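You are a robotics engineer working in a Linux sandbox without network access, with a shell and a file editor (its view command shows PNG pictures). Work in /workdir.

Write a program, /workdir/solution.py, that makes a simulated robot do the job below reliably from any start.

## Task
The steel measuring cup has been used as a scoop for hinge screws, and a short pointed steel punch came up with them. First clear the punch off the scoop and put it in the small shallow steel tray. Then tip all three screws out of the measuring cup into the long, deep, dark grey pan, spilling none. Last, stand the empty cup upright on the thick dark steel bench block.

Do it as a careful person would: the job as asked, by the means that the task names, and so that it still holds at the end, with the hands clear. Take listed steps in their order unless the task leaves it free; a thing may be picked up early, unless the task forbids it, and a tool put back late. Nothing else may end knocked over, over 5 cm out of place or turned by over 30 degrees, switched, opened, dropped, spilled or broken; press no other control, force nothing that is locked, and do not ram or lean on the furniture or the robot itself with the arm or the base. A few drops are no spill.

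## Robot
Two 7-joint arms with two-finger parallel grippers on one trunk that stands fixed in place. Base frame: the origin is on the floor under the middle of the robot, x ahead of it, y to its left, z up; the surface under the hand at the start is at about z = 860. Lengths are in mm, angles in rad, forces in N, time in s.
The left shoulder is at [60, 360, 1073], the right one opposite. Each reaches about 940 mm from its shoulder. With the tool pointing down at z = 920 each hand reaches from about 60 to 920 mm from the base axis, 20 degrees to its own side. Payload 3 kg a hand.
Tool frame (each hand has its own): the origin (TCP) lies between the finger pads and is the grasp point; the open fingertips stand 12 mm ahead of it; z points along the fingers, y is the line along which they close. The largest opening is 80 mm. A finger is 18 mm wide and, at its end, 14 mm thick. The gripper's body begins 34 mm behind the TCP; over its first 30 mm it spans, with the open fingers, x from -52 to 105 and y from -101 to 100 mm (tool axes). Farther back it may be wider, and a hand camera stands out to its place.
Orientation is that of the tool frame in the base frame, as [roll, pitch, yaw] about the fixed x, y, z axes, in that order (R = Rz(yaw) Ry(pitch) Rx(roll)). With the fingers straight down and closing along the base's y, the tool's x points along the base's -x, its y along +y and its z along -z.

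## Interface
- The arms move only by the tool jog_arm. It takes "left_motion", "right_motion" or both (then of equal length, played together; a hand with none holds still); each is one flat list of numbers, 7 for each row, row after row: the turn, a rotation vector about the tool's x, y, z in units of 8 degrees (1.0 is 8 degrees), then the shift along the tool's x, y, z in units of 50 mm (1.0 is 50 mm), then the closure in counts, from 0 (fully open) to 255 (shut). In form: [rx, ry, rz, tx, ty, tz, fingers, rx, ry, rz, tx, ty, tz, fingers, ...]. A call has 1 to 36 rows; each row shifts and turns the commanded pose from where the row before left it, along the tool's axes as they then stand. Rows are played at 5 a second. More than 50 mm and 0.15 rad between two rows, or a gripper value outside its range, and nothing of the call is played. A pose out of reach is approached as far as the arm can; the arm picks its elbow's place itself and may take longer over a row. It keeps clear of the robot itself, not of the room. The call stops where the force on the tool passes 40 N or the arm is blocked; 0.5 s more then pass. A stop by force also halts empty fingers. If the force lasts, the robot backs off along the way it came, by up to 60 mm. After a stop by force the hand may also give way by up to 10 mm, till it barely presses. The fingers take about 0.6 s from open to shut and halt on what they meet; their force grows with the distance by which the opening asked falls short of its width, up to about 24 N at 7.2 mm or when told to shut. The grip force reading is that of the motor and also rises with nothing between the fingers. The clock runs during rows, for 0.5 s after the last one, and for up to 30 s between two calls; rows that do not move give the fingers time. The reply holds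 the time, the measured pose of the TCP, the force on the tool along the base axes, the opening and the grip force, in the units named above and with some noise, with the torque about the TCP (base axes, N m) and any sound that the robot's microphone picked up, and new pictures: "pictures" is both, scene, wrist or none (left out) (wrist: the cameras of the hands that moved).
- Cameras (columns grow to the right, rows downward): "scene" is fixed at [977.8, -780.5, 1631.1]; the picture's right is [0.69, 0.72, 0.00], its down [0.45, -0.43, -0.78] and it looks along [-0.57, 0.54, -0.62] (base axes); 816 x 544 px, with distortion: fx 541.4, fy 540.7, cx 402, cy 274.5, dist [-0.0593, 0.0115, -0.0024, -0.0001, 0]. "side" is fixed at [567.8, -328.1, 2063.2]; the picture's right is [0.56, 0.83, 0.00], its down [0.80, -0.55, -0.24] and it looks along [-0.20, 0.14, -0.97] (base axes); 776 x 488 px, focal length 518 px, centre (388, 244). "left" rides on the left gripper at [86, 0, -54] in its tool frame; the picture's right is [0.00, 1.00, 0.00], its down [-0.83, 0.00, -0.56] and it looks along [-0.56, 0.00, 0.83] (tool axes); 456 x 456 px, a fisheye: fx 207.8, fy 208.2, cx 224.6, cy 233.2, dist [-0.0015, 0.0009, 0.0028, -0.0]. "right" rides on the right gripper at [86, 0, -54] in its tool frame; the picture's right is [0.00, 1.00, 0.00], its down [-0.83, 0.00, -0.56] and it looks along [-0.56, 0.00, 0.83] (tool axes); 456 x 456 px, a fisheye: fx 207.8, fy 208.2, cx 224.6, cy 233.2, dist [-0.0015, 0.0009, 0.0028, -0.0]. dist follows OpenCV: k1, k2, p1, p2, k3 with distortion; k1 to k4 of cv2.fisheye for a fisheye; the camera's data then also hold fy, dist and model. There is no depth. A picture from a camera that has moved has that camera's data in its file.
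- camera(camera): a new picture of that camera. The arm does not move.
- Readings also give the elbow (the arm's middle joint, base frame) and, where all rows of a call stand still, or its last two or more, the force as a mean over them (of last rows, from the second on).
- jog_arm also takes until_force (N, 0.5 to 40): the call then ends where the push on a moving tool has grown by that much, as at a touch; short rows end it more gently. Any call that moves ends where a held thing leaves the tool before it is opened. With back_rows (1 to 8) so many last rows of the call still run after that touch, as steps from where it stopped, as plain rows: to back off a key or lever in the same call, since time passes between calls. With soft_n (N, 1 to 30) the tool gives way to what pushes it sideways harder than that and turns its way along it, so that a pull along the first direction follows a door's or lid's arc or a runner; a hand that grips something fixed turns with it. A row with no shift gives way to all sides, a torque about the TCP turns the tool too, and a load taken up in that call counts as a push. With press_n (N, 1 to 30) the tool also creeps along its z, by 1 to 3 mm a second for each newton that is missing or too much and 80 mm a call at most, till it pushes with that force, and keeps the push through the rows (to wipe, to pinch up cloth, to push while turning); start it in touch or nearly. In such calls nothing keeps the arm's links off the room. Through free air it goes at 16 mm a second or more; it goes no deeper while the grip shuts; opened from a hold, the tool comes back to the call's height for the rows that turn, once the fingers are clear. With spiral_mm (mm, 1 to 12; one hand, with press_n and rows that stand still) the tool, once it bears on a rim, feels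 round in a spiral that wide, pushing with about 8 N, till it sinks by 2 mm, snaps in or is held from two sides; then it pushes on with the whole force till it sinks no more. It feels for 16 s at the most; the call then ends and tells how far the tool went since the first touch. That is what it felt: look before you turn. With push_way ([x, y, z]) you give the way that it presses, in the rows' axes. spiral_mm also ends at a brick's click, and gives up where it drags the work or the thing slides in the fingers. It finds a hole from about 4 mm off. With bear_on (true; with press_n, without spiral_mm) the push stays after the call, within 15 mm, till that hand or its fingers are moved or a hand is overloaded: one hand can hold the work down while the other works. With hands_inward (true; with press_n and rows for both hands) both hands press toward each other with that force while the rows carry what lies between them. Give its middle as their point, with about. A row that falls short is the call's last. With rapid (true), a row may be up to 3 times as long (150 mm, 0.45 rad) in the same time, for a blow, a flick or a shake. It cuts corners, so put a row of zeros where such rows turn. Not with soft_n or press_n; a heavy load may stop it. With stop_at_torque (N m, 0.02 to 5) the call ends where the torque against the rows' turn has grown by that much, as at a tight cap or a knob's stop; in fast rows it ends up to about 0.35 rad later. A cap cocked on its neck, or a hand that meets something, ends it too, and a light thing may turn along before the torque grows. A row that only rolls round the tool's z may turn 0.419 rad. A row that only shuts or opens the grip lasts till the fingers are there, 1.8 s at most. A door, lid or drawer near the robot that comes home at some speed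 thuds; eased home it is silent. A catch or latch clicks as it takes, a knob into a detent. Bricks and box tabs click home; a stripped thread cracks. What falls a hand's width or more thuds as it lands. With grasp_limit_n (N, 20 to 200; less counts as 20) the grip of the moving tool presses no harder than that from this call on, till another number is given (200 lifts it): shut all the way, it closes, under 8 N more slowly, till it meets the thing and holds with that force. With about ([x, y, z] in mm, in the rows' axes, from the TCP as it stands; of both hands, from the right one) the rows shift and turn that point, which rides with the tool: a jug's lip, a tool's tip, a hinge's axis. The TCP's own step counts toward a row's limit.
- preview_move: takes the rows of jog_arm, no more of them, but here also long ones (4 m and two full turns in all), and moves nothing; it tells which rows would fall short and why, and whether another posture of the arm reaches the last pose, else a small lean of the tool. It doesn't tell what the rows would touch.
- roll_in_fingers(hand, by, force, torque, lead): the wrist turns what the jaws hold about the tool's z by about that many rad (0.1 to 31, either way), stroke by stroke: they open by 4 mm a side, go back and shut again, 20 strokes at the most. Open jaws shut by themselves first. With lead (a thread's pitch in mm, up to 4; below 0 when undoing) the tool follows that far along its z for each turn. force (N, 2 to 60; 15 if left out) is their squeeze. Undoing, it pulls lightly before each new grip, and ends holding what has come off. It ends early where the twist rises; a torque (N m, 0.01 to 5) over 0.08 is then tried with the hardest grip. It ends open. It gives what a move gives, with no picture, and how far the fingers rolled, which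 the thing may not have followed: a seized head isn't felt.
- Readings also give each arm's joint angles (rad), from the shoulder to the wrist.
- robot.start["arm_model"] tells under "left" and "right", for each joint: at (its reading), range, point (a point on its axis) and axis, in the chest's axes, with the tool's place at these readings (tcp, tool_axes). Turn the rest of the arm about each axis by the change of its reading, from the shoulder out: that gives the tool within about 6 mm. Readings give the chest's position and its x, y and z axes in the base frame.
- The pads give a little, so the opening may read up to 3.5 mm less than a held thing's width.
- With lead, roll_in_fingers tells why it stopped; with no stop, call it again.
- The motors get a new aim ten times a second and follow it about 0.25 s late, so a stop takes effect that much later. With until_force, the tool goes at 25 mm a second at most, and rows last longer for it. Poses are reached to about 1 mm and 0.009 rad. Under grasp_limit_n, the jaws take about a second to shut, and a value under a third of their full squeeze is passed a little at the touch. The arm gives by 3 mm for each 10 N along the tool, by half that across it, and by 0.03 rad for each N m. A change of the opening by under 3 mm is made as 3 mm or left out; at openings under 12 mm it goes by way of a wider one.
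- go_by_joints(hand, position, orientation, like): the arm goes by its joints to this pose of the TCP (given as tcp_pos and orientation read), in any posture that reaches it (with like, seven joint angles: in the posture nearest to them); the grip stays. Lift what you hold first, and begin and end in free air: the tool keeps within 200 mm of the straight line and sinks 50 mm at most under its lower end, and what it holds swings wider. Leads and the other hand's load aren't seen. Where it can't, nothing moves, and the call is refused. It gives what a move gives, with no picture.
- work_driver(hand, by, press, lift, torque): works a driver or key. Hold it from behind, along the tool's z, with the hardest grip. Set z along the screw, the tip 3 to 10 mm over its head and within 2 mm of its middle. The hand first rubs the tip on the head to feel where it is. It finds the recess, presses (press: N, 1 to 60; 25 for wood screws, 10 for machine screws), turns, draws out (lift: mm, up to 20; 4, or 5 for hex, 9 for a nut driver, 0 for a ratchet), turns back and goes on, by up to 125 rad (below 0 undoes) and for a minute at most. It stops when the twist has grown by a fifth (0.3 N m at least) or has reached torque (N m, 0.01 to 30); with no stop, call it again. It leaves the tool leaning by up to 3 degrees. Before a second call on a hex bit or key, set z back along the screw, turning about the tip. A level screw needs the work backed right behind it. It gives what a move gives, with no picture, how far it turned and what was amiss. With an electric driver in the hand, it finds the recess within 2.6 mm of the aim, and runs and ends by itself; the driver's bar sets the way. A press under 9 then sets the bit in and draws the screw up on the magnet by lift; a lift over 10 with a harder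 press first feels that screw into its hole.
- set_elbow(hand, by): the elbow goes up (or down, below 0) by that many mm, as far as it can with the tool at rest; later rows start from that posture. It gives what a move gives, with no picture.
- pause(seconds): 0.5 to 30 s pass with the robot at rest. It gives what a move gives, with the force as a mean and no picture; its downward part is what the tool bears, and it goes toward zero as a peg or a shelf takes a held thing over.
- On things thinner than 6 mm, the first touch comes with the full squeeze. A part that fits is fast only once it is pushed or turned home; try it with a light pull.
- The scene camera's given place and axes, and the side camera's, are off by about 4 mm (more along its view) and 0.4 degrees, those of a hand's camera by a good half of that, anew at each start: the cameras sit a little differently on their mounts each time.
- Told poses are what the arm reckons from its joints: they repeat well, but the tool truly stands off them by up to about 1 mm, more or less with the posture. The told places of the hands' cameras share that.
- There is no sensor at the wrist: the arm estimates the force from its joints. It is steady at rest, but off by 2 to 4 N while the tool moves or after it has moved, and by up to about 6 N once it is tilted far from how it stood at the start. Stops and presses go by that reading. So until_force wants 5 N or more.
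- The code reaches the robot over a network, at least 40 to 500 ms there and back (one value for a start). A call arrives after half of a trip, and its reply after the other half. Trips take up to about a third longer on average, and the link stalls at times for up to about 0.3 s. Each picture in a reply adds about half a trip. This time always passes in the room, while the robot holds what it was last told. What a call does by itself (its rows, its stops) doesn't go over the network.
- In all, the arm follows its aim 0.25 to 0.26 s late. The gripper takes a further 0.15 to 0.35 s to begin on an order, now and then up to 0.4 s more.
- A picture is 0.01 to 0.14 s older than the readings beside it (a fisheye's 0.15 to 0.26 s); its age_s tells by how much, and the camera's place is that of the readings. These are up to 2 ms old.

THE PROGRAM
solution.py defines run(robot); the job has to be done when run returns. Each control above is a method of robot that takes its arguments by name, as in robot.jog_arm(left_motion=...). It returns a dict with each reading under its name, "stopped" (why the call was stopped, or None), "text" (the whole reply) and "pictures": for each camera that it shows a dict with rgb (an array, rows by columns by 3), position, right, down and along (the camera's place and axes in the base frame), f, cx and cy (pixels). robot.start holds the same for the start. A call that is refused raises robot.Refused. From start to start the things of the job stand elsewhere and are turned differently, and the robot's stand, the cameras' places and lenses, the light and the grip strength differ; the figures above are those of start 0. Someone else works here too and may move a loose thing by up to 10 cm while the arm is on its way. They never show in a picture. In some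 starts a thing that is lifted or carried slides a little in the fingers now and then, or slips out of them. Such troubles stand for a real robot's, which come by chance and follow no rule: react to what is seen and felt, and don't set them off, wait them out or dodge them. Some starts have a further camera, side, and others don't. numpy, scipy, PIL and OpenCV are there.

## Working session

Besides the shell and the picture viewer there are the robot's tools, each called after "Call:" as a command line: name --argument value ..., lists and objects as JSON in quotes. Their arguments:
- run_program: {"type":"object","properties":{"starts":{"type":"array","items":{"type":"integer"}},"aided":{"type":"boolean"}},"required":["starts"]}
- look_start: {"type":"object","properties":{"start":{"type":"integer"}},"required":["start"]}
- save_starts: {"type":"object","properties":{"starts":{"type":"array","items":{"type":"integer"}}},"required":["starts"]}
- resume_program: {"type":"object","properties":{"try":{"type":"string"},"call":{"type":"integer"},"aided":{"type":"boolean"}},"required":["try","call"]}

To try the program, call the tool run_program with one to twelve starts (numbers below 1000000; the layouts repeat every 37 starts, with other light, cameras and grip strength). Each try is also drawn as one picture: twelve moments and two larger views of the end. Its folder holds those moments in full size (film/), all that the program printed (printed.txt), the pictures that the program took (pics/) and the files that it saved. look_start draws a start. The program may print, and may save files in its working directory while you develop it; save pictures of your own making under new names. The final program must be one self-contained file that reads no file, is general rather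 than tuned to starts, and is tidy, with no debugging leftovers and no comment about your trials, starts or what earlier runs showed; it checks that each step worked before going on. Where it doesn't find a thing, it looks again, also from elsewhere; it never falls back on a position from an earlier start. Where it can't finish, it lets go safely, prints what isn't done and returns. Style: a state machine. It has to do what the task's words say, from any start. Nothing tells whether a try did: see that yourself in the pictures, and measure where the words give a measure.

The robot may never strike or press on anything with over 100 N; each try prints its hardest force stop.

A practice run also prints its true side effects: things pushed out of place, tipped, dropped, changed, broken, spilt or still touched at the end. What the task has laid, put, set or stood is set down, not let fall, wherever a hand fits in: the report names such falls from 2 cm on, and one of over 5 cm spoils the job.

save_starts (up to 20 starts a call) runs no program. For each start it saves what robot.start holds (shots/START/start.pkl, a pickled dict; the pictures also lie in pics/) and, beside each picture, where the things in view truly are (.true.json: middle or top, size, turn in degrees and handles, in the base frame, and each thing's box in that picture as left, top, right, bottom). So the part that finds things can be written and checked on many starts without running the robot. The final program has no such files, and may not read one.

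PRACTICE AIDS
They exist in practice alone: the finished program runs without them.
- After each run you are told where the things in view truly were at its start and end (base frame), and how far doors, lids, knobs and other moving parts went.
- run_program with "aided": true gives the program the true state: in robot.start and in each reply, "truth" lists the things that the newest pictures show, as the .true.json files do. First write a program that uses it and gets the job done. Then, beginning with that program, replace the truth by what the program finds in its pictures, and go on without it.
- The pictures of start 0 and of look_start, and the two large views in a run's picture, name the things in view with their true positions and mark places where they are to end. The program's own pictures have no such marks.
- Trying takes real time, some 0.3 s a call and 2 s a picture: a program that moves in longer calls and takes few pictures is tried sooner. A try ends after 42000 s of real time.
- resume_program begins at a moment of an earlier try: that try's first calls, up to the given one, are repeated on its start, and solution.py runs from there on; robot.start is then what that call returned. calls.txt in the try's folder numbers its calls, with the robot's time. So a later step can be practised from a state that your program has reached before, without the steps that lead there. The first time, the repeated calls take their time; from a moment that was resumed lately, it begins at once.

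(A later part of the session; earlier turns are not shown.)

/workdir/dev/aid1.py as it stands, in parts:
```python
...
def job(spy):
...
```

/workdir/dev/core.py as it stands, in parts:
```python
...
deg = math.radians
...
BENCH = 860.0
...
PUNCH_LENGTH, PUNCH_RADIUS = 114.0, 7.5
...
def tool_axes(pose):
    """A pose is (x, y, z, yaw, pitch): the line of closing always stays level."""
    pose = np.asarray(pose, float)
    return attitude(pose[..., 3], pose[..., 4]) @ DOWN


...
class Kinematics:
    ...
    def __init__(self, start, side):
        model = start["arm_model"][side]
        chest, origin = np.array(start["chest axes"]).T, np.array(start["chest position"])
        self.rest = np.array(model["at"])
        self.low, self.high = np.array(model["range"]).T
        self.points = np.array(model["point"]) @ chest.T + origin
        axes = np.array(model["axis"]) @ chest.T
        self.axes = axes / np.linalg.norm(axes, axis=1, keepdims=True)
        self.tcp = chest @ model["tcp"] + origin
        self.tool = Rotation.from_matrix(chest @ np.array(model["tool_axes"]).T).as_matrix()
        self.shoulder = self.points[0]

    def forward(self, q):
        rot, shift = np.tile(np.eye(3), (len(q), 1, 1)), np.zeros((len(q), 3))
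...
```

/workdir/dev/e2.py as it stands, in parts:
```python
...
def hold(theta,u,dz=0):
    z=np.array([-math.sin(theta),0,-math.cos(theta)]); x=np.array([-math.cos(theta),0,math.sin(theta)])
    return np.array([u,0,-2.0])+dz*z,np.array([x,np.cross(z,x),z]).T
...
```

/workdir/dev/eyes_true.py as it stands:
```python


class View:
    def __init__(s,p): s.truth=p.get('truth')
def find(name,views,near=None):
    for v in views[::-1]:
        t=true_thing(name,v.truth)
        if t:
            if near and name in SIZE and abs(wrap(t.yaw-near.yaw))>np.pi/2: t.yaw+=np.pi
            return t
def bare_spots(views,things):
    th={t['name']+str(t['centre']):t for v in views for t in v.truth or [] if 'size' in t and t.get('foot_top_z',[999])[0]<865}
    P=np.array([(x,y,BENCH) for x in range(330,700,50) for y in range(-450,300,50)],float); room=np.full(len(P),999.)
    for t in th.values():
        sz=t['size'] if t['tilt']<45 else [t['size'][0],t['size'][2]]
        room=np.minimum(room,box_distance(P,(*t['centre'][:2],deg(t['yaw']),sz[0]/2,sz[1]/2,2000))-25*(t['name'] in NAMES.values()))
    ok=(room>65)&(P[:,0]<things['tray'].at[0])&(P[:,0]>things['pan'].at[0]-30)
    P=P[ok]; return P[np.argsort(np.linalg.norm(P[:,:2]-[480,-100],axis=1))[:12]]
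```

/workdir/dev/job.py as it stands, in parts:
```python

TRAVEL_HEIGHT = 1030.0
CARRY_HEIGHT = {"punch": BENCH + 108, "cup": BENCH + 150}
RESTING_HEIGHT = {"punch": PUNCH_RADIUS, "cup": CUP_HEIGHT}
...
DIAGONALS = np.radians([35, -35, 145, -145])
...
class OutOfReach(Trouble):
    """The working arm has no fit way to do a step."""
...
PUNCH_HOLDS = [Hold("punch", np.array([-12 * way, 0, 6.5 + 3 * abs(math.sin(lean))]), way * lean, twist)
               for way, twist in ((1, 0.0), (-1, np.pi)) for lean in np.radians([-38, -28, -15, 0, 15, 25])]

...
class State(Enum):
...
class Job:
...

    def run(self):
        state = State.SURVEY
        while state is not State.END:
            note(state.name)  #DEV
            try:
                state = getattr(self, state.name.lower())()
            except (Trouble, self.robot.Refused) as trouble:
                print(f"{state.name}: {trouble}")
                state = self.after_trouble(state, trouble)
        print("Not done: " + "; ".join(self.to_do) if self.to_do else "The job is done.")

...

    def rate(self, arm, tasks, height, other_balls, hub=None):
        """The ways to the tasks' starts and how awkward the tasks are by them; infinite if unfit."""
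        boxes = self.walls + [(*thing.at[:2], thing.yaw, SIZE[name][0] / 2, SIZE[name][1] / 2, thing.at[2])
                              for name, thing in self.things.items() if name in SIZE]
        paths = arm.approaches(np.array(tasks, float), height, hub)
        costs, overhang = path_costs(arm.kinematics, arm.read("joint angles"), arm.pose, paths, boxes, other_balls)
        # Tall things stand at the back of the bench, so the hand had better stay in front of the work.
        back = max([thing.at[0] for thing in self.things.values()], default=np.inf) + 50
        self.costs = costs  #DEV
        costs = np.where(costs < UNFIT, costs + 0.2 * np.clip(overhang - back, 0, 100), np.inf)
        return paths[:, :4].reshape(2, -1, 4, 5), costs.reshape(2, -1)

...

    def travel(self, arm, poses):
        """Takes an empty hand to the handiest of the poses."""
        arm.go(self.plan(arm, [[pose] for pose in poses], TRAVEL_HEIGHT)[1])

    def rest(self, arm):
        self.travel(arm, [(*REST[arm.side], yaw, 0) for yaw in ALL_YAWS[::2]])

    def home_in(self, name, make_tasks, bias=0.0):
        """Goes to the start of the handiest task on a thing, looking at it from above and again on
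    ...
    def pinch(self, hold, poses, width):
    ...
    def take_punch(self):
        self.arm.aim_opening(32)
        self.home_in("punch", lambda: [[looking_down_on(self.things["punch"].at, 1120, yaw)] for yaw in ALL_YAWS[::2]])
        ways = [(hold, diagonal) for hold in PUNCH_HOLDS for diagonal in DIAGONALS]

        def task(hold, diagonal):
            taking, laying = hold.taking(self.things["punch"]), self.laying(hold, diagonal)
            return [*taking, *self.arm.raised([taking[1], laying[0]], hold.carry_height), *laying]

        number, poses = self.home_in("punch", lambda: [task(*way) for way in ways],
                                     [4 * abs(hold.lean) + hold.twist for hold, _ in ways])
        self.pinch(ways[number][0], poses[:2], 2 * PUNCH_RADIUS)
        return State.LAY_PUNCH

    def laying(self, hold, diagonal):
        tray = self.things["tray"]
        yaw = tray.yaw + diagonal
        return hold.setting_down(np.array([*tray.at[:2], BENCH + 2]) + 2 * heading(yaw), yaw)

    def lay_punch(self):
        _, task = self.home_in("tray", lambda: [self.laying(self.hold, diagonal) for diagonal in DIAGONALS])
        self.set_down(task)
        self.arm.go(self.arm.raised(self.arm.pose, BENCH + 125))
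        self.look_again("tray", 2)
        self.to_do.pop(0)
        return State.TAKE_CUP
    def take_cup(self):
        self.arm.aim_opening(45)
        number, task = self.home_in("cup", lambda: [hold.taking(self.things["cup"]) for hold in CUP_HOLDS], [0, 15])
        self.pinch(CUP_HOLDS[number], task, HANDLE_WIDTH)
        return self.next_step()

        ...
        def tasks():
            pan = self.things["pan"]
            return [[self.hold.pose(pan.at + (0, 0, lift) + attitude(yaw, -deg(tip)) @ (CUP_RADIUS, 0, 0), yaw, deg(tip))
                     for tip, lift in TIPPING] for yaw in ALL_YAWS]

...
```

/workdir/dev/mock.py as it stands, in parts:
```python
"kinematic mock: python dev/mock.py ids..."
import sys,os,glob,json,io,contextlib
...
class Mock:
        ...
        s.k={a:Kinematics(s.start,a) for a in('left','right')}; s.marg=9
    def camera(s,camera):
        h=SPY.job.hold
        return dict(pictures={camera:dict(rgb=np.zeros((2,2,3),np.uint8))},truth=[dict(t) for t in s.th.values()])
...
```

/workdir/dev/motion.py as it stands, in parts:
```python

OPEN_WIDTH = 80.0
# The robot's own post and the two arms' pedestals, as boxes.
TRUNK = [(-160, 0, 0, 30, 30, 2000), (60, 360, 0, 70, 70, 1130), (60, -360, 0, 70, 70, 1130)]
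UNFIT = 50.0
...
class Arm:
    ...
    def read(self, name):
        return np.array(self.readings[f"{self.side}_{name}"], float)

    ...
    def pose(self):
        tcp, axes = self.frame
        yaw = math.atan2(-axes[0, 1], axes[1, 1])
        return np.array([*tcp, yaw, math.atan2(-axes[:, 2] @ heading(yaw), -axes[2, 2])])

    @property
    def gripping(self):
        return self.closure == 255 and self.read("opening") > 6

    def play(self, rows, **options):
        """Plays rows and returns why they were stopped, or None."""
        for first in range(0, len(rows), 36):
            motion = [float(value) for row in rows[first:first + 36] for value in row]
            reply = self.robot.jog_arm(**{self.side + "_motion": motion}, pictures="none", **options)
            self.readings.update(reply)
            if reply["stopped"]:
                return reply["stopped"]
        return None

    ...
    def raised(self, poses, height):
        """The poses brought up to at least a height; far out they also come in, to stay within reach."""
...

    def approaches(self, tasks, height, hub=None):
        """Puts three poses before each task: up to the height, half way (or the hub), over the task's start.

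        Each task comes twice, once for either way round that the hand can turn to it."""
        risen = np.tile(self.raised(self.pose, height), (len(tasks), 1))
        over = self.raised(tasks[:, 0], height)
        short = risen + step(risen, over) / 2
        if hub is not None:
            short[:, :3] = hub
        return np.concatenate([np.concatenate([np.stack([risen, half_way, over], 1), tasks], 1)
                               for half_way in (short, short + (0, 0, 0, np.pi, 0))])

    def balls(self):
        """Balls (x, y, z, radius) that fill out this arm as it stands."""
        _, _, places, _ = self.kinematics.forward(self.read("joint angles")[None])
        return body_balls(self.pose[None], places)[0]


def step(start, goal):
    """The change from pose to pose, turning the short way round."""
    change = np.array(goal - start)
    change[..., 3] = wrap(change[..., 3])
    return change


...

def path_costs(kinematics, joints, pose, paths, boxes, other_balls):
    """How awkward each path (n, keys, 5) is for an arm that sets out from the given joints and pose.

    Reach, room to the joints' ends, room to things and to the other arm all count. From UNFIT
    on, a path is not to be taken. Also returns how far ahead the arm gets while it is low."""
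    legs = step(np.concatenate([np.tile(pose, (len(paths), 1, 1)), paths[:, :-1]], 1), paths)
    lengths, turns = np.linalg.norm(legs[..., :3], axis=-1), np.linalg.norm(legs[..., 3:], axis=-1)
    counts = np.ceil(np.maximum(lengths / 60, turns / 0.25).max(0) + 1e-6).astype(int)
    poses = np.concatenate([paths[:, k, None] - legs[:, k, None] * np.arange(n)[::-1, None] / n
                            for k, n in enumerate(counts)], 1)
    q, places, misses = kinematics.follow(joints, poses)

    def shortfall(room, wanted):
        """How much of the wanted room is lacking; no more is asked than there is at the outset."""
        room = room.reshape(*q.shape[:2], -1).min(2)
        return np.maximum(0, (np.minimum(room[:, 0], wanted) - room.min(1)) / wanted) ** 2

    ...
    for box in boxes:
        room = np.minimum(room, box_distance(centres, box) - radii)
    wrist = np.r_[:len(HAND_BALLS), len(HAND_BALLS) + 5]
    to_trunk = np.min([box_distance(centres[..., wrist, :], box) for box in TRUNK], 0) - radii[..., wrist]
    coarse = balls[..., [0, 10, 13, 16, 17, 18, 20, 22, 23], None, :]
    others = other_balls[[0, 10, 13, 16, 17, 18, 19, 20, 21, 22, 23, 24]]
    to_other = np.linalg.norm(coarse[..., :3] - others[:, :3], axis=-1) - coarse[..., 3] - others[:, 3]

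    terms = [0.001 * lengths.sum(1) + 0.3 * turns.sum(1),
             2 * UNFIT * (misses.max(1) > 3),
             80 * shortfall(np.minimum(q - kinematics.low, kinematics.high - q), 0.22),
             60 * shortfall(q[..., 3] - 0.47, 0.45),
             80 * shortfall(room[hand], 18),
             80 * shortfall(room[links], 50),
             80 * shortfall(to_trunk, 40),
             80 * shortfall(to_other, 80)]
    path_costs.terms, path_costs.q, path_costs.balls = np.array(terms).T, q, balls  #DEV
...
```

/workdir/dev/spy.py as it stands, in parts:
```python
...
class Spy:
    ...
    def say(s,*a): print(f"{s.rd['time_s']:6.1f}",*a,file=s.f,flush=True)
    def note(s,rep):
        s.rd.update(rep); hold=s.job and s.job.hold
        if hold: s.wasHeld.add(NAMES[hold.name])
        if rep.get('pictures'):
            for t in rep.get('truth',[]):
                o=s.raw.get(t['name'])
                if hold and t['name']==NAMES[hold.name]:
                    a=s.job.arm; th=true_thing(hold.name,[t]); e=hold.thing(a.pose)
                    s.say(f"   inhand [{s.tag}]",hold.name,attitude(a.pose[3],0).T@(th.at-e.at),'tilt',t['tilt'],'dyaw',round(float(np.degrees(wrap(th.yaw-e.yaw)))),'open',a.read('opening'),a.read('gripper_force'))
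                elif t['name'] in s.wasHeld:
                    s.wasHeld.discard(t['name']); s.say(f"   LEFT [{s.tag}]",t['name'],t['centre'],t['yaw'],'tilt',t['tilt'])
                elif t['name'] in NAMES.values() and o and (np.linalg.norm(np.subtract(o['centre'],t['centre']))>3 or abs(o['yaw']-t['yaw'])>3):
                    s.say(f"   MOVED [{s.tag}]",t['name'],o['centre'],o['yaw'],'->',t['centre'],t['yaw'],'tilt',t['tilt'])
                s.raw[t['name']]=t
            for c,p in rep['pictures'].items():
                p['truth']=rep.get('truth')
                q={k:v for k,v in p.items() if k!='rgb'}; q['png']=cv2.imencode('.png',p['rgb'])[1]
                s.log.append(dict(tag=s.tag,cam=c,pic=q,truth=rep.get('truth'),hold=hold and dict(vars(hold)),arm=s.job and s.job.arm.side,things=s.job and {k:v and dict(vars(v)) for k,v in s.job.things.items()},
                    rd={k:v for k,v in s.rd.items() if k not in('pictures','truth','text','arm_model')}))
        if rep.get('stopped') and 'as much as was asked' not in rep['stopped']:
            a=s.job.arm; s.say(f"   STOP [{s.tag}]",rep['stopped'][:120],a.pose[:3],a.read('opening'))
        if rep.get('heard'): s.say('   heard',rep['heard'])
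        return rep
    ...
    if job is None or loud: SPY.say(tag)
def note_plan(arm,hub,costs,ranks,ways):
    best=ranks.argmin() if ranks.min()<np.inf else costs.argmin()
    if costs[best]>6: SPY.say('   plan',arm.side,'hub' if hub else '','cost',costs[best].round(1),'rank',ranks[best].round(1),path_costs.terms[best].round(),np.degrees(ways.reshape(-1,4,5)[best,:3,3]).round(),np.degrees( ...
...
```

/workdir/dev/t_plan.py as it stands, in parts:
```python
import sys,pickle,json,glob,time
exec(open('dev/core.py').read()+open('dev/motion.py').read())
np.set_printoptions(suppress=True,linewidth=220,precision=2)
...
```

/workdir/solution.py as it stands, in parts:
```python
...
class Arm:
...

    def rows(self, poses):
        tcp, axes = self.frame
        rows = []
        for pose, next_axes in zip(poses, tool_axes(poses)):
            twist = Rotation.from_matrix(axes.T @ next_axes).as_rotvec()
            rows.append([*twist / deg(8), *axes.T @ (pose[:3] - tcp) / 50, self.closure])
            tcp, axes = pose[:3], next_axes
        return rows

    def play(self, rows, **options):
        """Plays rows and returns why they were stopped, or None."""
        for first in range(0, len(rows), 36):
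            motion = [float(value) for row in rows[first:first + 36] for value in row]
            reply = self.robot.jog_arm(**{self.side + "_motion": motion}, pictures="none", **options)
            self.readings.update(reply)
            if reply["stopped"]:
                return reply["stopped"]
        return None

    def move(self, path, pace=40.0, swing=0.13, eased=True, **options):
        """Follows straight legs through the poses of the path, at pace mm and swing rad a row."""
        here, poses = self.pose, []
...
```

```bash
cd /workdir && python - <<'EOF'
s=open('dev/core.py').read()
s=s.replace("        self.shoulder = self.points[0]\n","        self.shoulder = self.points[0]\n        self.span = np.linalg.norm(np.diff(self.points[[0, 3, 4]], axis=0), axis=1).sum()\n")
open('dev/core.py','w').write(s)
s=open('dev/motion.py').read()
s=s.replace('''        tcp, axes = self.frame
        rows = []
        for pose in poses:
            twist = Rotation.from_matrix(axes.T @ tool_axes(pose)).as_rotvec()
            rows.append([*twist / deg(8), *axes.T @ (pose[:3] - tcp) / 50, self.closure])
            tcp, axes = pose[:3], tool_axes(pose)
        return self.play(rows, **options)
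''','''        return self.play(self.rows(poses), **options)
''')
s=s.replace('''    def play(self''','''    def rows(self, poses):
        tcp, axes = self.frame
        rows = []
        for pose in poses:
            twist = Rotation.from_matrix(axes.T @ tool_axes(pose)).as_rotvec()
            rows.append([*twist / deg(8), *axes.T @ (pose[:3] - tcp) / 50, self.closure])
            tcp, axes = pose[:3], tool_axes(pose)
        return rows

    def can_follow(self, path):
        """Asks the robot itself whether the arm gets all the way along the path."""
        here, poses = self.pose, []
        for goal in path:
            leg = step(here, goal)
            count = 1 + int(math.hypot(*leg[3:]) / 0.8)
            poses += [here + leg * (k + 1) / count for k in range(count)]
            here = goal
        reply = self.robot.preview_move(**{self.side + "_motion": np.ravel(self.rows(poses)).tolist()})
        return "fall short" not in reply["text"]

    def play(self''')
s=s.replace('''            motion = [float(value) for row in rows[first:first + 36] for value in row]
''','''            motion = np.ravel(rows[first:first + 36]).astype(float).tolist()
''')
a=s.index("    terms = [0.001"); 
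s=s[:a]+'''    spare_reach = kinematics.span - np.linalg.norm(places[..., 4, :] - kinematics.shoulder, axis=-1)

    terms = np.array([0.001 * lengths.sum(1) + 0.3 * turns.sum(1),
                      UNFIT * (misses.max(1) > 3),
                      40 * shortfall(np.minimum(q - kinematics.low, kinematics.high - q), 0.22),
                      60 * shortfall(spare_reach, 25),
                      80 * shortfall(room[hand], 15),
                      80 * shortfall(room[links], 50),
                      80 * shortfall(to_trunk, 40),
                      80 * shortfall(to_other, 80)])
    path_costs.terms, path_costs.q, path_costs.balls = terms.T, q, balls  #DEV
    overhang = np.where(centres[..., 2] < BENCH + 320, centres[..., 0] + radii, 0).max((1, 2))
    return np.where(terms.max(0) < UNFIT, terms.sum(0), np.inf), overhang
'''
s=s.replace("\n\n    spare_reach","\n    spare_reach")
s=s.replace('''all count. From UNFIT
    on, a path is not to be taken. Also''','''all count; where one of
    them comes to UNFIT the cost is infinite. Also''')
open('dev/motion.py','w').write(s)
s=open('dev/job.py').read()
a=s.index("        self.costs = costs  #DEV"); b=s.index("    def travel(")
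s=s[:a]+'''        costs += 0.2 * np.clip(overhang - back, 0, 100)
        return paths.reshape(2, len(tasks), -1, 5), costs.reshape(2, -1)

    def plan(self, arm, tasks, height, bias=0.0):
        """The least awkward of the tasks: its number and the way to its start."""
        other_balls = (self.idle_arm if arm is self.arm else self.arm).balls()
        paths, costs = self.rate(arm, tasks, height, other_balls)
        note_plan(arm, None, (costs + bias).ravel(), paths)  #DEV
        if costs.min() > UNFIT / 4:
            by_hub = self.rate(arm, tasks, height, other_balls, (450, 120 * arm.sign, max(height, TRAVEL_HEIGHT)))
            note_plan(arm, 1, (by_hub[1] + bias).ravel(), by_hub[0])  #DEV
            paths, costs = np.concatenate([paths, by_hub[0]]), np.concatenate([costs, by_hub[1]])
        for best in zip(*np.unravel_index(np.argsort(costs + bias, axis=None)[:8], costs.shape)):
            if costs[best] < np.inf and arm.can_follow(paths[best]):
                return best[1], paths[best][:4]
        raise OutOfReach(f"the {arm.side} arm has no way there")

'''+s[b:]
s=s.replace("[-38, -28, -15, 0, 15, 25]","[-33, -25, -15, 0, 15, 25]")
a=s.index("        ways = [(hold, diagonal)"); b=s.index("    def laying(")
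s=s[:a]+'''        def task(hold, diagonal):
            taking = hold.taking(self.things["punch"])
            if diagonal is None:
                return taking
            laying = self.laying(hold, diagonal)
            return [*taking, *self.arm.raised([taking[1], laying[0]], hold.carry_height), *laying]

        def take(diagonals):
            ways = [(hold, diagonal) for hold in PUNCH_HOLDS for diagonal in diagonals]
            number, poses = self.home_in("punch", lambda: [task(*way) for way in ways],
                                         [4 * abs(hold.lean) + hold.twist for hold, _ in ways])
            self.pinch(ways[number][0], poses[:2], 2 * PUNCH_RADIUS)

        try:
            take(DIAGONALS)
        except OutOfReach:
            take([None])
        return State.LAY_PUNCH

'''+s[b:]
s=s.replace('''ALL_YAWS[::2]])
        def task''','''ALL_YAWS[::2]])

        def task''')
open('dev/job.py','w').write(s)
s=open('dev/spy.py').read()
a=s.index("def note_plan"); b=s.index("def run(")
s=s[:a]+'''def note_plan(arm,hub,ranks,ways):
    best=ranks.argmin() if ranks.min()<np.inf else path_costs.terms.sum(1).argmin(); c=path_costs.terms[best].sum(); w=ways.reshape(len(ranks),-1,5)[best]
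    if c>12: SPY.say('   plan',arm.side,'hub' if hub else '','cost',c.round(1),'rank',ranks[best].round(1),path_costs.terms[best].round(),np.degrees(w[[0,1,2,-1],3]).round(),np.degrees(w[3,4]).round())
'''+s[b:]
s=s.replace("        if rep.get('heard')","        if 'fall short' in rep.get('text',''): s.say('   PREVIEW',rep['text'][:300].replace('\\n',' '))\n        if rep.get('heard')")
open('dev/spy.py','w').write(s)
s=open('dev/mock.py').read()
s=s.replace("    def camera(","    def preview_move(s,**k): return dict(text='')\n    def camera(")
open('dev/mock.py','w').write(s)
EOF
python dev/mock.py $(seq 0 36) 2>&1 | cut -c1-230 | sed "s/The job is done. |//; s/'down dz=0.0'//; s/'TAKE_CUP'//" | awk '!/plan/ || $0 ~ /cost ([2-9][0-9]|[0-9][0-9][0-9])\./' | head -90
```

```text
0   {'locker': (54, ), 'door': (58, 'look pan 3')} t 122 cpu 2
1   {'locker': (131, ), 'door': (147, )} t 118 cpu 2
2   {'locker': (130, ), 'door': (147, )} t 119 cpu 2
3   {'locker': (117, ), 'door': (147, )} t 127 cpu 2
  21.0    plan left  cost 26.2 rank 31.7 [ 2.  0.  0.  7. 16.  2.  0.  0.] [  0. 270. 179. 154.] 33.0
  21.0    plan left hub cost 28.6 rank 34.1 [ 2.  0.  0.  5. 16.  6.  0.  0.] [  0. 270. 179. 154.] 33.0
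  37.8    plan left  cost 25.0 rank 25.1 [ 1.  0.  0.  6. 16.  3.  0.  0.] [179. 166. 154. 154.] 33.0
  37.8    plan left hub cost 25.5 rank 25.6 [ 1.  0.  0.  7. 16.  2.  0.  0.] [179. 166. 154. 154.] 33.0
  55.8    plan left  cost 57.5 rank inf [ 2.  0.  0. 55.  0.  0.  0.  0.] [154. 302.  90.  90.] 35.0
4   {'locker': (50, ), 'door': (50, 'look pan 3')} t 122 cpu 2
5   {'locker': (186, 'LAY_PUNCH'), 'door': (147, )} t 116 cpu 2
6   {'locker': (77, 'look pan 0'), 'door': (139, 'look pan 3')} t 127 cpu 2
  99.6    plan left  cost 39.6 rank 43.0 [ 1.  0.  0. 39.  0.  0.  0.  0.] [-165. -210.  105.  105.] 45.0
  99.6    plan left hub cost 37.3 rank 43.2 [ 1.  0.  1. 35.  0.  0.  0.  0.] [-165. -210.  105.  105.] 45.0
7   {'locker': (80, ), 'door': (147, )} t 118 cpu 2
8   {'locker': (123, ), 'door': (147, )} t 116 cpu 2
9   {'locker': (57, ), 'door': (131, 'look pan 3')} t 118 cpu 2
10   {'locker': (86, ), 'door': (147, 'TAKE_CUP')} t 122 cpu 2
11   {'locker': (182, ), 'door': (70, 'look pan 3')} t 123 cpu 2
  92.4    plan left  cost 24.8 rank 24.8 [ 1.  0.  0.  0.  0.  1. 23.  0.] [-105. -195.   75.   75.] 45.0
12   {'locker': (168, 'LAY_PUNCH'), 'door': (147, )} t 121 cpu 2
13   {'locker': (148, ), 'door': (53, 'look pan 3')} t 123 cpu 2
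14   {'locker': (166, ), 'door': (58, 'look pan 3')} t 125 cpu 2
  93.2    plan left  cost 38.9 rank 38.9 [ 1.  0.  0. 27.  0.  0. 11.  0.] [-120. -180.  120.  120.] 45.0
  93.2    plan left hub cost 27.2 rank 27.2 [ 2.  0.  0. 26.  0.  0.  0.  0.] [-120. -180.  120.  120.] 45.0
15   {'locker': (14, ), 'door': (50, 'look pan 3')} t 128 cpu 2
16 STAND_CUP: the left arm has no way there |   {'locker': (106, ), 'door': (147, )} t 154 cpu 3
  91.6    plan left  cost 103.5 rank inf [ 1. 50.  0. 52.  0.  0.  0.  0.] [-105.  -15.   75.   75.] 45.0
  91.6    plan left hub cost 92.0 rank inf [ 2. 50. 40.  0.  0.  0.  0.  0.] [-105.  150.   45.   45.] 45.0
17   {'locker': (91, ), 'door': (62, 'look pan 3')} t 122 cpu 2
18   {'locker': (117, 'LAY_PUNCH'), 'door': (108, 'look pan 0')} t 126 cpu 2
19   {'locker': (29, ), 'door': (147, )} t 123 cpu 2
20   {'locker': (31, ), 'door': (51, 'look pan 3')} t 124 cpu 2
21   {'locker': (59, ), 'door': (66, 'look pan 3')} t 127 cpu 2
22   {'locker': (72, ), 'door': (181, )} t 128 cpu 2
  21.4    plan left  cost 58.6 rank 64.1 [ 2.  0.  0. 40. 16.  1.  0.  0.] [ -0. 270. 179. 209.] 33.0
  21.4    plan left hub cost 59.0 rank 64.4 [ 2.  0.  0. 40. 16.  1.  0.  0.] [ -0. 270. 179. 209.] 33.0
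  38.2    plan left  cost 57.4 rank 57.4 [ 1.  0.  0. 40. 16.  1.  0.  0.] [179. 194. 209. 209.] 33.0
  38.2    plan left hub cost 63.3 rank 63.3 [ 1.  0.  0. 47. 16.  0.  0.  0.] [179. 194. 209. 209.] 33.0
  76.8    plan left  cost 28.2 rank 28.2 [ 2.  0.  0.  0. 26.  0.  0.  0.] [ 90. 352. 255. 255.] 35.0
  76.8    plan left hub cost 28.4 rank 28.4 [ 2.  0.  0.  0. 26.  0.  0.  0.] [ 90. 352. 255. 255.] 35.0
23   {'locker': (143, ), 'door': (147, 'TAKE_CUP')} t 120 cpu 2
24 STAND_CUP: the left arm has no way there |   {'locker': (78, ), 'door': (38, 'look pan 0')} t 156 cpu 3
  93.4    plan left  cost 109.7 rank inf [ 1. 50.  0. 56.  0.  0.  0.  2.] [-135.  -30.   75.   75.] 45.0
  93.4    plan left hub cost 104.0 rank inf [ 2. 50.  0. 52.  0.  0.  0.  0.] [-135. -112.  270.  270.] 45.0
25   {'locker': (115, ), 'door': (66, 'look pan 0')} t 126 cpu 2
  57.0    plan left  cost 28.0 rank 28.0 [ 1.  0. 27.  0.  0.  0.  0.  0.] [-9. 40. 90. 90.] 45.0
  57.0    plan left hub cost 28.1 rank 28.1 [ 1.  0. 27.  0.  0.  0.  0.  0.] [-9. 40. 90. 90.] 45.0
26   {'locker': (27, ), 'door': (147, )} t 128 cpu 2
  98.2    plan left  cost 75.2 rank inf [ 1.  0. 11.  0.  0.  0. 59.  4.] [-105. -195.   75.   75.] 45.0
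27   {'locker': (87, 'LAY_PUNCH'), 'door': (66, 'look pan 3')} t 128 cpu 2
28   {'locker': (81, ), 'door': (147, )} t 125 cpu 2
29   {'locker': (128, ), 'door': (147, )} t 119 cpu 2
30   {'locker': (167, 'LAY_PUNCH'), 'door': (67, 'look pan 3')} t 120 cpu 2
31   {'locker': (78, ), 'door': (59, 'look pan 3')} t 125 cpu 2
32   {'locker': (164, 'LAY_PUNCH'), 'door': (90, 'look pan 3')} t 124 cpu 2
33   {'locker': (97, ), 'door': (60, 'look pan 3')} t 124 cpu 2
34   {'locker': (20, ), 'door': (147, )} t 123 cpu 2
35   {'locker': (47, ), 'door': (147, )} t 125 cpu 2
  95.4    plan left  cost 98.4 rank inf [ 1. 50.  0. 47.  0.  0.  1.  0.] [-90. -60. 330. 330.] 45.0
36   {'locker': (84, ), 'door': (45, 'look pan 3')} t 125 cpu 2
```

```bash
cd /workdir && python - <<'EOF'
s=open('dev/motion.py').read()
a=s.index("    def approaches("); b=s.index("    def balls(")
s=s[:a]+'''    def approaches(self, tasks, height):
        """Puts three poses before each task: up to the height, half way, and over the task's start.

        Each task comes four times: straight or by way of a hub before the arm, turning either way round."""
        risen = np.tile(self.raised(self.pose, height), (len(tasks), 1))
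        over = self.raised(tasks[:, 0], height)
        straight = risen + step(risen, over) / 2
        by_hub = straight.copy()
        by_hub[:, :3] = 450, 120 * self.sign, max(height, TRAVEL_HEIGHT)
        return np.concatenate([np.concatenate([np.stack([risen, half_way + (0, 0, 0, yaw, 0), over], 1), tasks], 1)
                               for half_way in (straight, by_hub) for yaw in (0, np.pi)])

'''+s[b:]
s=s.replace("OPEN_WIDTH = 80.0\n","OPEN_WIDTH = 80.0\nTRAVEL_HEIGHT = BENCH + 170\n")
open('dev/motion.py','w').write(s)
s=open('dev/job.py').read()
s=s.replace("TRAVEL_HEIGHT = 1030.0\n","")
s=s.replace("other_balls, hub=None):","other_balls):").replace("height, hub)","height)")
s=s.replace("paths.reshape(2, len(tasks), -1, 5), costs.reshape(2, -1)","paths.reshape(4, len(tasks), -1, 5), costs.reshape(4, -1)")
a=s.index("        if costs.min() > UNFIT / 4:"); b=s.index("        for best in zip")
s=s[:a]+s[b:]
s=s.replace("CUP_HOLDS], [0, 15])","CUP_HOLDS], [0, UNFIT])")
open('dev/job.py','w').write(s)
EOF
cat > dev/build.sh <<'EOF'
#!/bin/bash
# build.sh true|dev|final
cd /workdir
case $1 in
true) cat dev/core.py dev/motion.py dev/eyes_true.py dev/job.py dev/spy.py > solution.py;;
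dev) cat dev/core.py dev/motion.py dev/eyes.py dev/job.py dev/spy.py > solution.py;;
final) cat dev/core.py dev/motion.py dev/eyes.py dev/job.py dev/main.py | grep -v '#DEV' > solution.py;;
esac
python -m py_compile solution.py && wc -l solution.py
EOF
chmod +x dev/build.sh; python dev/mock.py 3 22 24 26 | cut -c1-200; dev/build.sh true
```

```text
3 The job is done. |  {'locker': (117, 'down dz=0.0'), 'door': (147, 'TAKE_CUP')} t 127 cpu 2
  21.0    plan left  cost 26.2 rank 31.7 [ 2.  0.  0.  7. 16.  2.  0.  0.] [  0. 270. 179. 154.] 33.0
  37.8    plan left  cost 25.0 rank 25.1 [ 1.  0.  0.  6. 16.  3.  0.  0.] [179. 166. 154. 154.] 33.0
22 The job is done. |  {'locker': (72, 'down dz=0.0'), 'door': (147, 'TAKE_CUP')} t 128 cpu 2
  21.4    plan left  cost 58.6 rank 64.1 [ 2.  0.  0. 40. 16.  1.  0.  0.] [ -0. 270. 179. 209.] 33.0
  38.2    plan left  cost 57.4 rank 57.4 [ 1.  0.  0. 40. 16.  1.  0.  0.] [179. 194. 209. 209.] 33.0
24 STAND_CUP: the left arm has no way there | The job is done. |  {'locker': (78, 'down dz=0.0'), 'door': (38, 'look pan 0')} t 157 cpu 4
  66.8    plan left  cost 18.3 rank 19.6 [ 2.  0.  0.  0.  0. 15.  1.  0.] [ 90. 338. 225. 225.] 45.0
  93.4    plan left  cost 104.0 rank inf [ 2. 50.  0. 52.  0.  0.  0.  0.] [-135. -112.  270.  270.] 45.0
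26 The job is done. |  {'locker': (27, 'down dz=0.0'), 'door': (147, 'TAKE_CUP')} t 128 cpu 2
711 solution.py
```

Call:
run_program --starts '[3,15,22,24,25,6]' --aided true

```text
start 3: the program ran to its end; ended at 129 s after 108 calls; force stops 0; side effects: none; picture: runs/008_start3/film.png
truly, at the start (base frame, mm): centre punch middle [652.0, 299.0, 918.0], turned -91.0 degrees; screw tray middle [860.0, -38.0, 869.0], turned 9.0 degrees; measuring cup middle [650.0, 342.0, 886.0], turned 90.0 degrees; degreasing pan middle [596.0, -47.0, 895.0], turned -50.0 degrees; steel bench block middle [620.0, -294.0, 885.0], turned -129.0 degrees
truly, at the end (base frame, mm): centre punch middle [861.0, -38.0, 869.0], turned -116.0 degrees; screw tray middle [860.0, -38.0, 869.0], turned 9.0 degrees; measuring cup middle [577.0, -294.0, 936.0], turned -180.0 degrees; degreasing pan middle [596.0, -47.0, 895.0], turned -50.0 degrees; hinge screw middle [600.0, -52.0, 868.0], turned 89.0 degrees; steel bench block middle [620.0, -294.0, 885.0], turned -129.0 degrees; vice screw bar middle [425.0, -800.0, 906.0], turned to 0.0 degrees (shut 0.0, open 200.0); vice jaw middle [499.0, -800.0, 930.0], slid to 0.0 (shut 0.0, open 80.0)
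truly, parts that move: vice jaw slides from 0 (shut) to 80 (open) mm: 0 at the start, 0 to 0 on the way, 0 at the end; vice screw bar turns from 0 (shut) to 200 (open) degrees: 0 at the start, 0 to 0 on the way, 0 at the end; left bench drawer slides from 0 (shut) to 320 (open) mm: 0 at the start, 0 to 0 on the way, 0 at the end; locker box door stop turns from -45 (shut) to 60 (open) degrees: 40 at the start, 40 to 40 on the way, 40 at the end; middle bench drawer slides from 0 (shut) to 320 (open) mm: 0 at the start, 0 to 0 on the way, 0 at the end; locker box hinge turns from 0 (shut) to 95 (open) degrees: 0 at the start, 0 to 0 on the way, 0 at the end; locker box door lock barrel turns from 0 (shut) to 360 (open) degrees: -0 at the start, -0 to -0 on the way, -0 at the end; right fixing tab turns from 0 (shut) to 60 (open) degrees: 50 at the start, 50 to 50 on the way, 50 at the end
The job is done.

start 15: the program ran to its end; ended at 124 s after 109 calls; force stops 0; side effects: none; picture: runs/008_start15/film.png
truly, at the start (base frame, mm): centre punch middle [401.0, 249.0, 918.0], turned -91.0 degrees; screw tray middle [691.0, 9.0, 869.0], turned 82.0 degrees; measuring cup middle [400.0, 292.0, 886.0], turned 90.0 degrees; degreasing pan middle [344.0, -30.0, 895.0], turned 85.0 degrees; hinge screw middle [390.0, 262.0, 870.0], turned -90.0 degrees; hinge screw middle [390.0, 238.0, 870.0], turned -90.0 degrees; steel bench block middle [369.0, -528.0, 885.0], turned 106.0 degrees; left fixing tab middle [872.0, 170.0, 1125.0], turned to 50.0 degrees (shut 0.0, open 60.0); locker box door stop middle [783.0, 208.0, 985.0], turned to 40.0 degrees (shut -45.0, open 60.0); right fixing tab middle [872.0, -60.0, 1125.0], turned to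 50.0 degrees (shut 0.0, open 60.0); screwdriver middle [607.0, -206.0, 872.0], turned -10.0 degrees; locker box hinge middle [784.0, -55.0, 985.0], turned to 0.0 degrees (shut 0.0, open 95.0); locker box door panel middle [635.0, 276.0, 870.0], turned -92.0 degrees; steel offcut middle [525.0, -397.0, 866.0], turned -85.0 degrees; ball-peen hammer middle [674.0, -296.0, 873.0], turned -2.0 degrees
truly, at the end (base frame, mm): centre punch middle [690.0, 8.0, 869.0], turned 137.0 degrees; screw tray middle [691.0, 9.0, 869.0], turned 82.0 degrees; measuring cup middle [349.0, -492.0, 936.0], turned 120.0 degrees; degreasing pan middle [344.0, -30.0, 895.0], turned 85.0 degrees; steel bench block middle [369.0, -528.0, 885.0], turned 106.0 degrees; vice jaw middle [250.0, -850.0, 930.0], slid to 0.0 (shut 0.0, open 80.0); vice screw bar middle [175.0, -850.0, 906.0], turned to 0.0 degrees (shut 0.0, open 200.0)
truly, parts that move: left fixing tab turns from 0 (shut) to 60 (open) degrees: 50 at the start, 50 to 50 on the way, 50 at the end; locker box door stop turns from -45 (shut) to 60 (open) degrees: 40 at the start, 40 to 40 on the way, 40 at the end; right fixing tab turns from 0 (shut) to 60 (open) degrees: 50 at the start, 50 to 50 on the way, 50 at the end; locker box hinge turns from 0 (shut) to 95 (open) degrees: 0 at the start, 0 to 0 on the way, 0 at the end; bent end of the strip turns from 0 (shut) to 60 (open) degrees: 35 at the start, 35 to 35 on the way, 35 at the end; bench grinder wheels turns from 0 (shut) to 180 (open) degrees: 0 at the start, 0 to 0 on the way, 0 at the end; vice jaw slides from 0 (shut) to 80 (open) mm: 0 at the start, 0 to 0 on the way, 0 at the end; vice screw bar turns from 0 (shut) to 200 (open) degrees: 0 at the start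, 0 to 0 on the way, 0 at the end
The job is done.

start 22: the program ran to its end; ended at 139 s after 108 calls; force stops 0; side effects: none; picture: runs/008_start22/film.png
truly, at the start (base frame, mm): centre punch middle [602.0, 349.0, 918.0], turned -91.0 degrees; screw tray middle [856.0, 19.0, 869.0], turned 64.0 degrees; measuring cup middle [600.0, 392.0, 886.0], turned 90.0 degrees; degreasing pan middle [620.0, 158.0, 895.0], turned -105.0 degrees; steel bench block middle [568.0, -353.0, 885.0], turned -69.0 degrees
truly, at the end (base frame, mm): centre punch middle [858.0, 18.0, 869.0], turned -61.0 degrees; screw tray middle [856.0, 19.0, 869.0], turned 64.0 degrees; measuring cup middle [526.0, -354.0, 936.0], turned -180.0 degrees; degreasing pan middle [620.0, 158.0, 895.0], turned -105.0 degrees; hinge screw middle [664.0, 236.0, 868.0], turned -47.0 degrees; steel bench block middle [568.0, -353.0, 885.0], turned -69.0 degrees; vice screw bar middle [375.0, -750.0, 906.0], turned to 0.0 degrees (shut 0.0, open 200.0); vice jaw middle [449.0, -750.0, 930.0], slid to 0.0 (shut 0.0, open 80.0)
truly, parts that move: vice jaw slides from 0 (shut) to 80 (open) mm: 0 at the start, 0 to 0 on the way, 0 at the end; vice screw bar turns from 0 (shut) to 200 (open) degrees: 0 at the start, 0 to 0 on the way, 0 at the end; locker box door stop turns from -45 (shut) to 60 (open) degrees: 40 at the start, 40 to 40 on the way, 40 at the end; left fixing tab turns from 0 (shut) to 60 (open) degrees: 50 at the start, 50 to 50 on the way, 50 at the end; locker box hinge turns from 0 (shut) to 95 (open) degrees: 0 at the start, 0 to 0 on the way, 0 at the end; locker box door lock barrel turns from 0 (shut) to 360 (open) degrees: -0 at the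 start, -0 to -0 on the way, -0 at the end; right fixing tab turns from 0 (shut) to 60 (open) degrees: 50 at the start, 50 to 50 on the way, 50 at the end; middle bench drawer slides from 0 (shut) to 320 (open) mm: 0 at the start, 0 to 0 on the way, 0 at the end
The job is done.

start 24: the program ran to its end; ended at 174 s after 138 calls; force stops 0; side effects: none; picture: runs/008_start24/film.png
truly, at the start (base frame, mm): centre punch middle [451.0, 99.0, 918.0], turned -91.0 degrees; screw tray middle [717.0, -127.0, 869.0], turned -116.0 degrees; measuring cup middle [450.0, 142.0, 886.0], turned 90.0 degrees; degreasing pan middle [395.0, -174.0, 895.0], turned 4.0 degrees; hinge screw middle [440.0, 112.0, 870.0], turned -90.0 degrees; steel bench block middle [416.0, -638.0, 885.0], turned 49.0 degrees; left fixing tab middle [922.0, 20.0, 1125.0], turned to 50.0 degrees (shut 0.0, open 60.0); locker box door stop middle [833.0, 58.0, 985.0], turned to 40.0 degrees (shut -45.0, open 60.0); locker box door panel middle [685.0, 126.0, 870.0], turned -92.0 degrees; spare locker key middle [610.0, -85.0, 862.0], turned -20.0 degrees; screwdriver middle [657.0, -356.0, 872.0], turned -10.0 degrees
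truly, at the end (base frame, mm): centre punch middle [720.0, -126.0, 869.0], turned -61.0 degrees; screw tray middle [717.0, -127.0, 869.0], turned -116.0 degrees; measuring cup middle [417.0, -596.0, 936.0], turned 90.0 degrees; degreasing pan middle [395.0, -174.0, 895.0], turned 4.0 degrees; steel bench block middle [416.0, -638.0, 885.0], turned 49.0 degrees
truly, parts that move: left fixing tab turns from 0 (shut) to 60 (open) degrees: 50 at the start, 50 to 50 on the way, 50 at the end; locker box door stop turns from -45 (shut) to 60 (open) degrees: 40 at the start, 40 to 40 on the way, 40 at the end; locker box hinge turns from 0 (shut) to 95 (open) degrees: 0 at the start, 0 to 0 on the way, 0 at the end; right fixing tab turns from 0 (shut) to 60 (open) degrees: 50 at the start, 50 to 50 on the way, 50 at the end; middle bench drawer slides from 0 (shut) to 320 (open) mm: 0 at the start, 0 to 0 on the way, 0 at the end; left bench drawer slides from 0 (shut) to 320 (open) mm: 0 at the start, 0 to 0 on the way, 0 at the end; locker box door lock barrel turns from 0 (shut) to 360 (open) degrees: -0 at the start, -0 to -0 on the way, -0 at the end; bent end of the strip turns from 0 (shut) to 60 (open) degrees: 35 at the start, 35 to 35 on the way, 35 at the end
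TIP_CUP: the left arm has no way there
The job is done.

start 25: the program ran to its end; ended at 122 s after 107 calls; force stops 0; side effects: none; picture: runs/008_start25/film.png
truly, at the start (base frame, mm): centre punch middle [352.0, 249.0, 918.0], turned -91.0 degrees; screw tray middle [562.0, -79.0, 869.0], turned -44.0 degrees; measuring cup middle [350.0, 292.0, 886.0], turned 90.0 degrees; degreasing pan middle [289.0, 7.0, 895.0], turned 168.0 degrees; hinge screw middle [340.0, 262.0, 870.0], turned -90.0 degrees; steel bench block middle [363.0, -327.0, 885.0], turned 108.0 degrees; left fixing tab middle [822.0, 170.0, 1125.0], turned to 50.0 degrees (shut 0.0, open 60.0); locker box door stop middle [733.0, 208.0, 985.0], turned to 40.0 degrees (shut -45.0, open 60.0); right fixing tab middle [822.0, -60.0, 1125.0], turned to 50.0 degrees (shut 0.0, open 60.0); locker box hinge middle [734.0, -55.0, 985.0], turned to 0.0 degrees (shut 0.0, open 95.0); locker box door panel middle [585.0, 276.0, 870.0], turned -92.0 degrees; screwdriver middle [557.0, -206.0, 872.0], turned -10.0 degrees
truly, at the end (base frame, mm): centre punch middle [562.0, -79.0, 869.0], turned 81.0 degrees; screw tray middle [562.0, -79.0, 869.0], turned -44.0 degrees; measuring cup middle [333.0, -296.0, 936.0], turned 135.0 degrees; degreasing pan middle [289.0, 7.0, 895.0], turned 168.0 degrees; hinge screw middle [312.0, 5.0, 868.0], turned -46.0 degrees; hinge screw middle [339.0, 31.0, 868.0], turned 163.0 degrees; hinge screw middle [367.0, 16.0, 868.0], turned 7.0 degrees; steel bench block middle [363.0, -327.0, 885.0], turned 108.0 degrees; vice jaw middle [199.0, -850.0, 930.0], slid to 0.0 (shut 0.0, open 80.0); vice screw bar middle [125.0,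 -850.0, 906.0], turned to 0.0 degrees (shut 0.0, open 200.0); locker box door panel middle [585.0, 276.0, 870.0], turned -92.0 degrees
truly, parts that move: left fixing tab turns from 0 (shut) to 60 (open) degrees: 50 at the start, 50 to 50 on the way, 50 at the end; locker box door stop turns from -45 (shut) to 60 (open) degrees: 40 at the start, 40 to 40 on the way, 40 at the end; right fixing tab turns from 0 (shut) to 60 (open) degrees: 50 at the start, 50 to 50 on the way, 50 at the end; locker box hinge turns from 0 (shut) to 95 (open) degrees: 0 at the start, 0 to 0 on the way, 0 at the end; bent end of the strip turns from 0 (shut) to 60 (open) degrees: 35 at the start, 35 to 35 on the way, 35 at the end; bench grinder wheels turns from 0 (shut) to 180 (open) degrees: 0 at the start, 0 to 0 on the way, 0 at the end; vice jaw slides from 0 (shut) to 80 (open) mm: 0 at the start, 0 to 0 on the way, 0 at the end; vice screw bar turns from 0 (shut) to 200 (open) degrees: 0 at the start, 0 to 0 on the way, 0 at the end
The job is done.

start 6: the program ran to its end; ended at 134 s after 108 calls; force stops 0; side effects: none; picture: runs/008_start6/film.png
truly, at the start (base frame, mm): centre punch middle [402.0, 199.0, 918.0], turned -91.0 degrees; screw tray middle [407.0, -109.0, 869.0], turned -167.0 degrees; measuring cup middle [400.0, 242.0, 886.0], turned 90.0 degrees; degreasing pan middle [364.0, 55.0, 895.0], turned -170.0 degrees; steel bench block middle [402.0, -567.0, 885.0], turned 175.0 degrees; locker box door stop middle [783.0, 158.0, 985.0], turned to 40.0 degrees (shut -45.0, open 60.0); left fixing tab middle [872.0, 120.0, 1125.0], turned to 50.0 degrees (shut 0.0, open 60.0); locker box door panel middle [635.0, 226.0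, 870.0], turned -92.0 degrees; screwdriver middle [607.0, -256.0, 872.0], turned -10.0 degrees; spare locker key middle [560.0, 15.0, 862.0], turned -20.0 degrees; steel offcut middle [525.0, -447.0, 866.0], turned -85.0 degrees
truly, at the end (base frame, mm): centre punch middle [408.0, -109.0, 869.0], turned -42.0 degrees; screw tray middle [407.0, -109.0, 869.0], turned -167.0 degrees; measuring cup middle [391.0, -525.0, 936.0], turned 105.0 degrees; degreasing pan middle [364.0, 55.0, 895.0], turned -170.0 degrees; hinge screw middle [389.0, 56.0, 868.0], turned -89.0 degrees; hinge screw middle [400.0, 69.0, 867.0], turned -164.0 degrees; hinge screw middle [411.0, 70.0, 867.0], turned 23.0 degrees; steel bench block middle [402.0, -567.0, 885.0], turned 175.0 degrees; vice jaw middle [249.0, -900.0, 930.0], slid to 0.0 (shut 0.0, open 80.0); vice screw bar middle [175.0, -900.0, 906.0], turned to 0.0 degrees (shut 0.0, open 200.0)
truly, parts that move: locker box door stop turns from -45 (shut) to 60 (open) degrees: 40 at the start, 40 to 40 on the way, 40 at the end; left fixing tab turns from 0 (shut) to 60 (open) degrees: 50 at the start, 50 to 50 on the way, 50 at the end; right fixing tab turns from 0 (shut) to 60 (open) degrees: 50 at the start, 50 to 50 on the way, 50 at the end; locker box hinge turns from 0 (shut) to 95 (open) degrees: 0 at the start, 0 to 0 on the way, 0 at the end; bent end of the strip turns from 0 (shut) to 60 (open) degrees: 35 at the start, 35 to 35 on the way, 35 at the end; vice jaw slides from 0 (shut) to 80 (open) mm: 0 at the start, 0 to 0 on the way, 0 at the end; vice screw bar turns from 0 (shut) to 200 (open) degrees: 0 at the start, 0 to 0 on the way, 0 at the end; locker box door lock barrel turns from 0 (shut) to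 360 (open) degrees: -0 at the start, -0 to -0 on the way, -0 at the end
The job is done.
```

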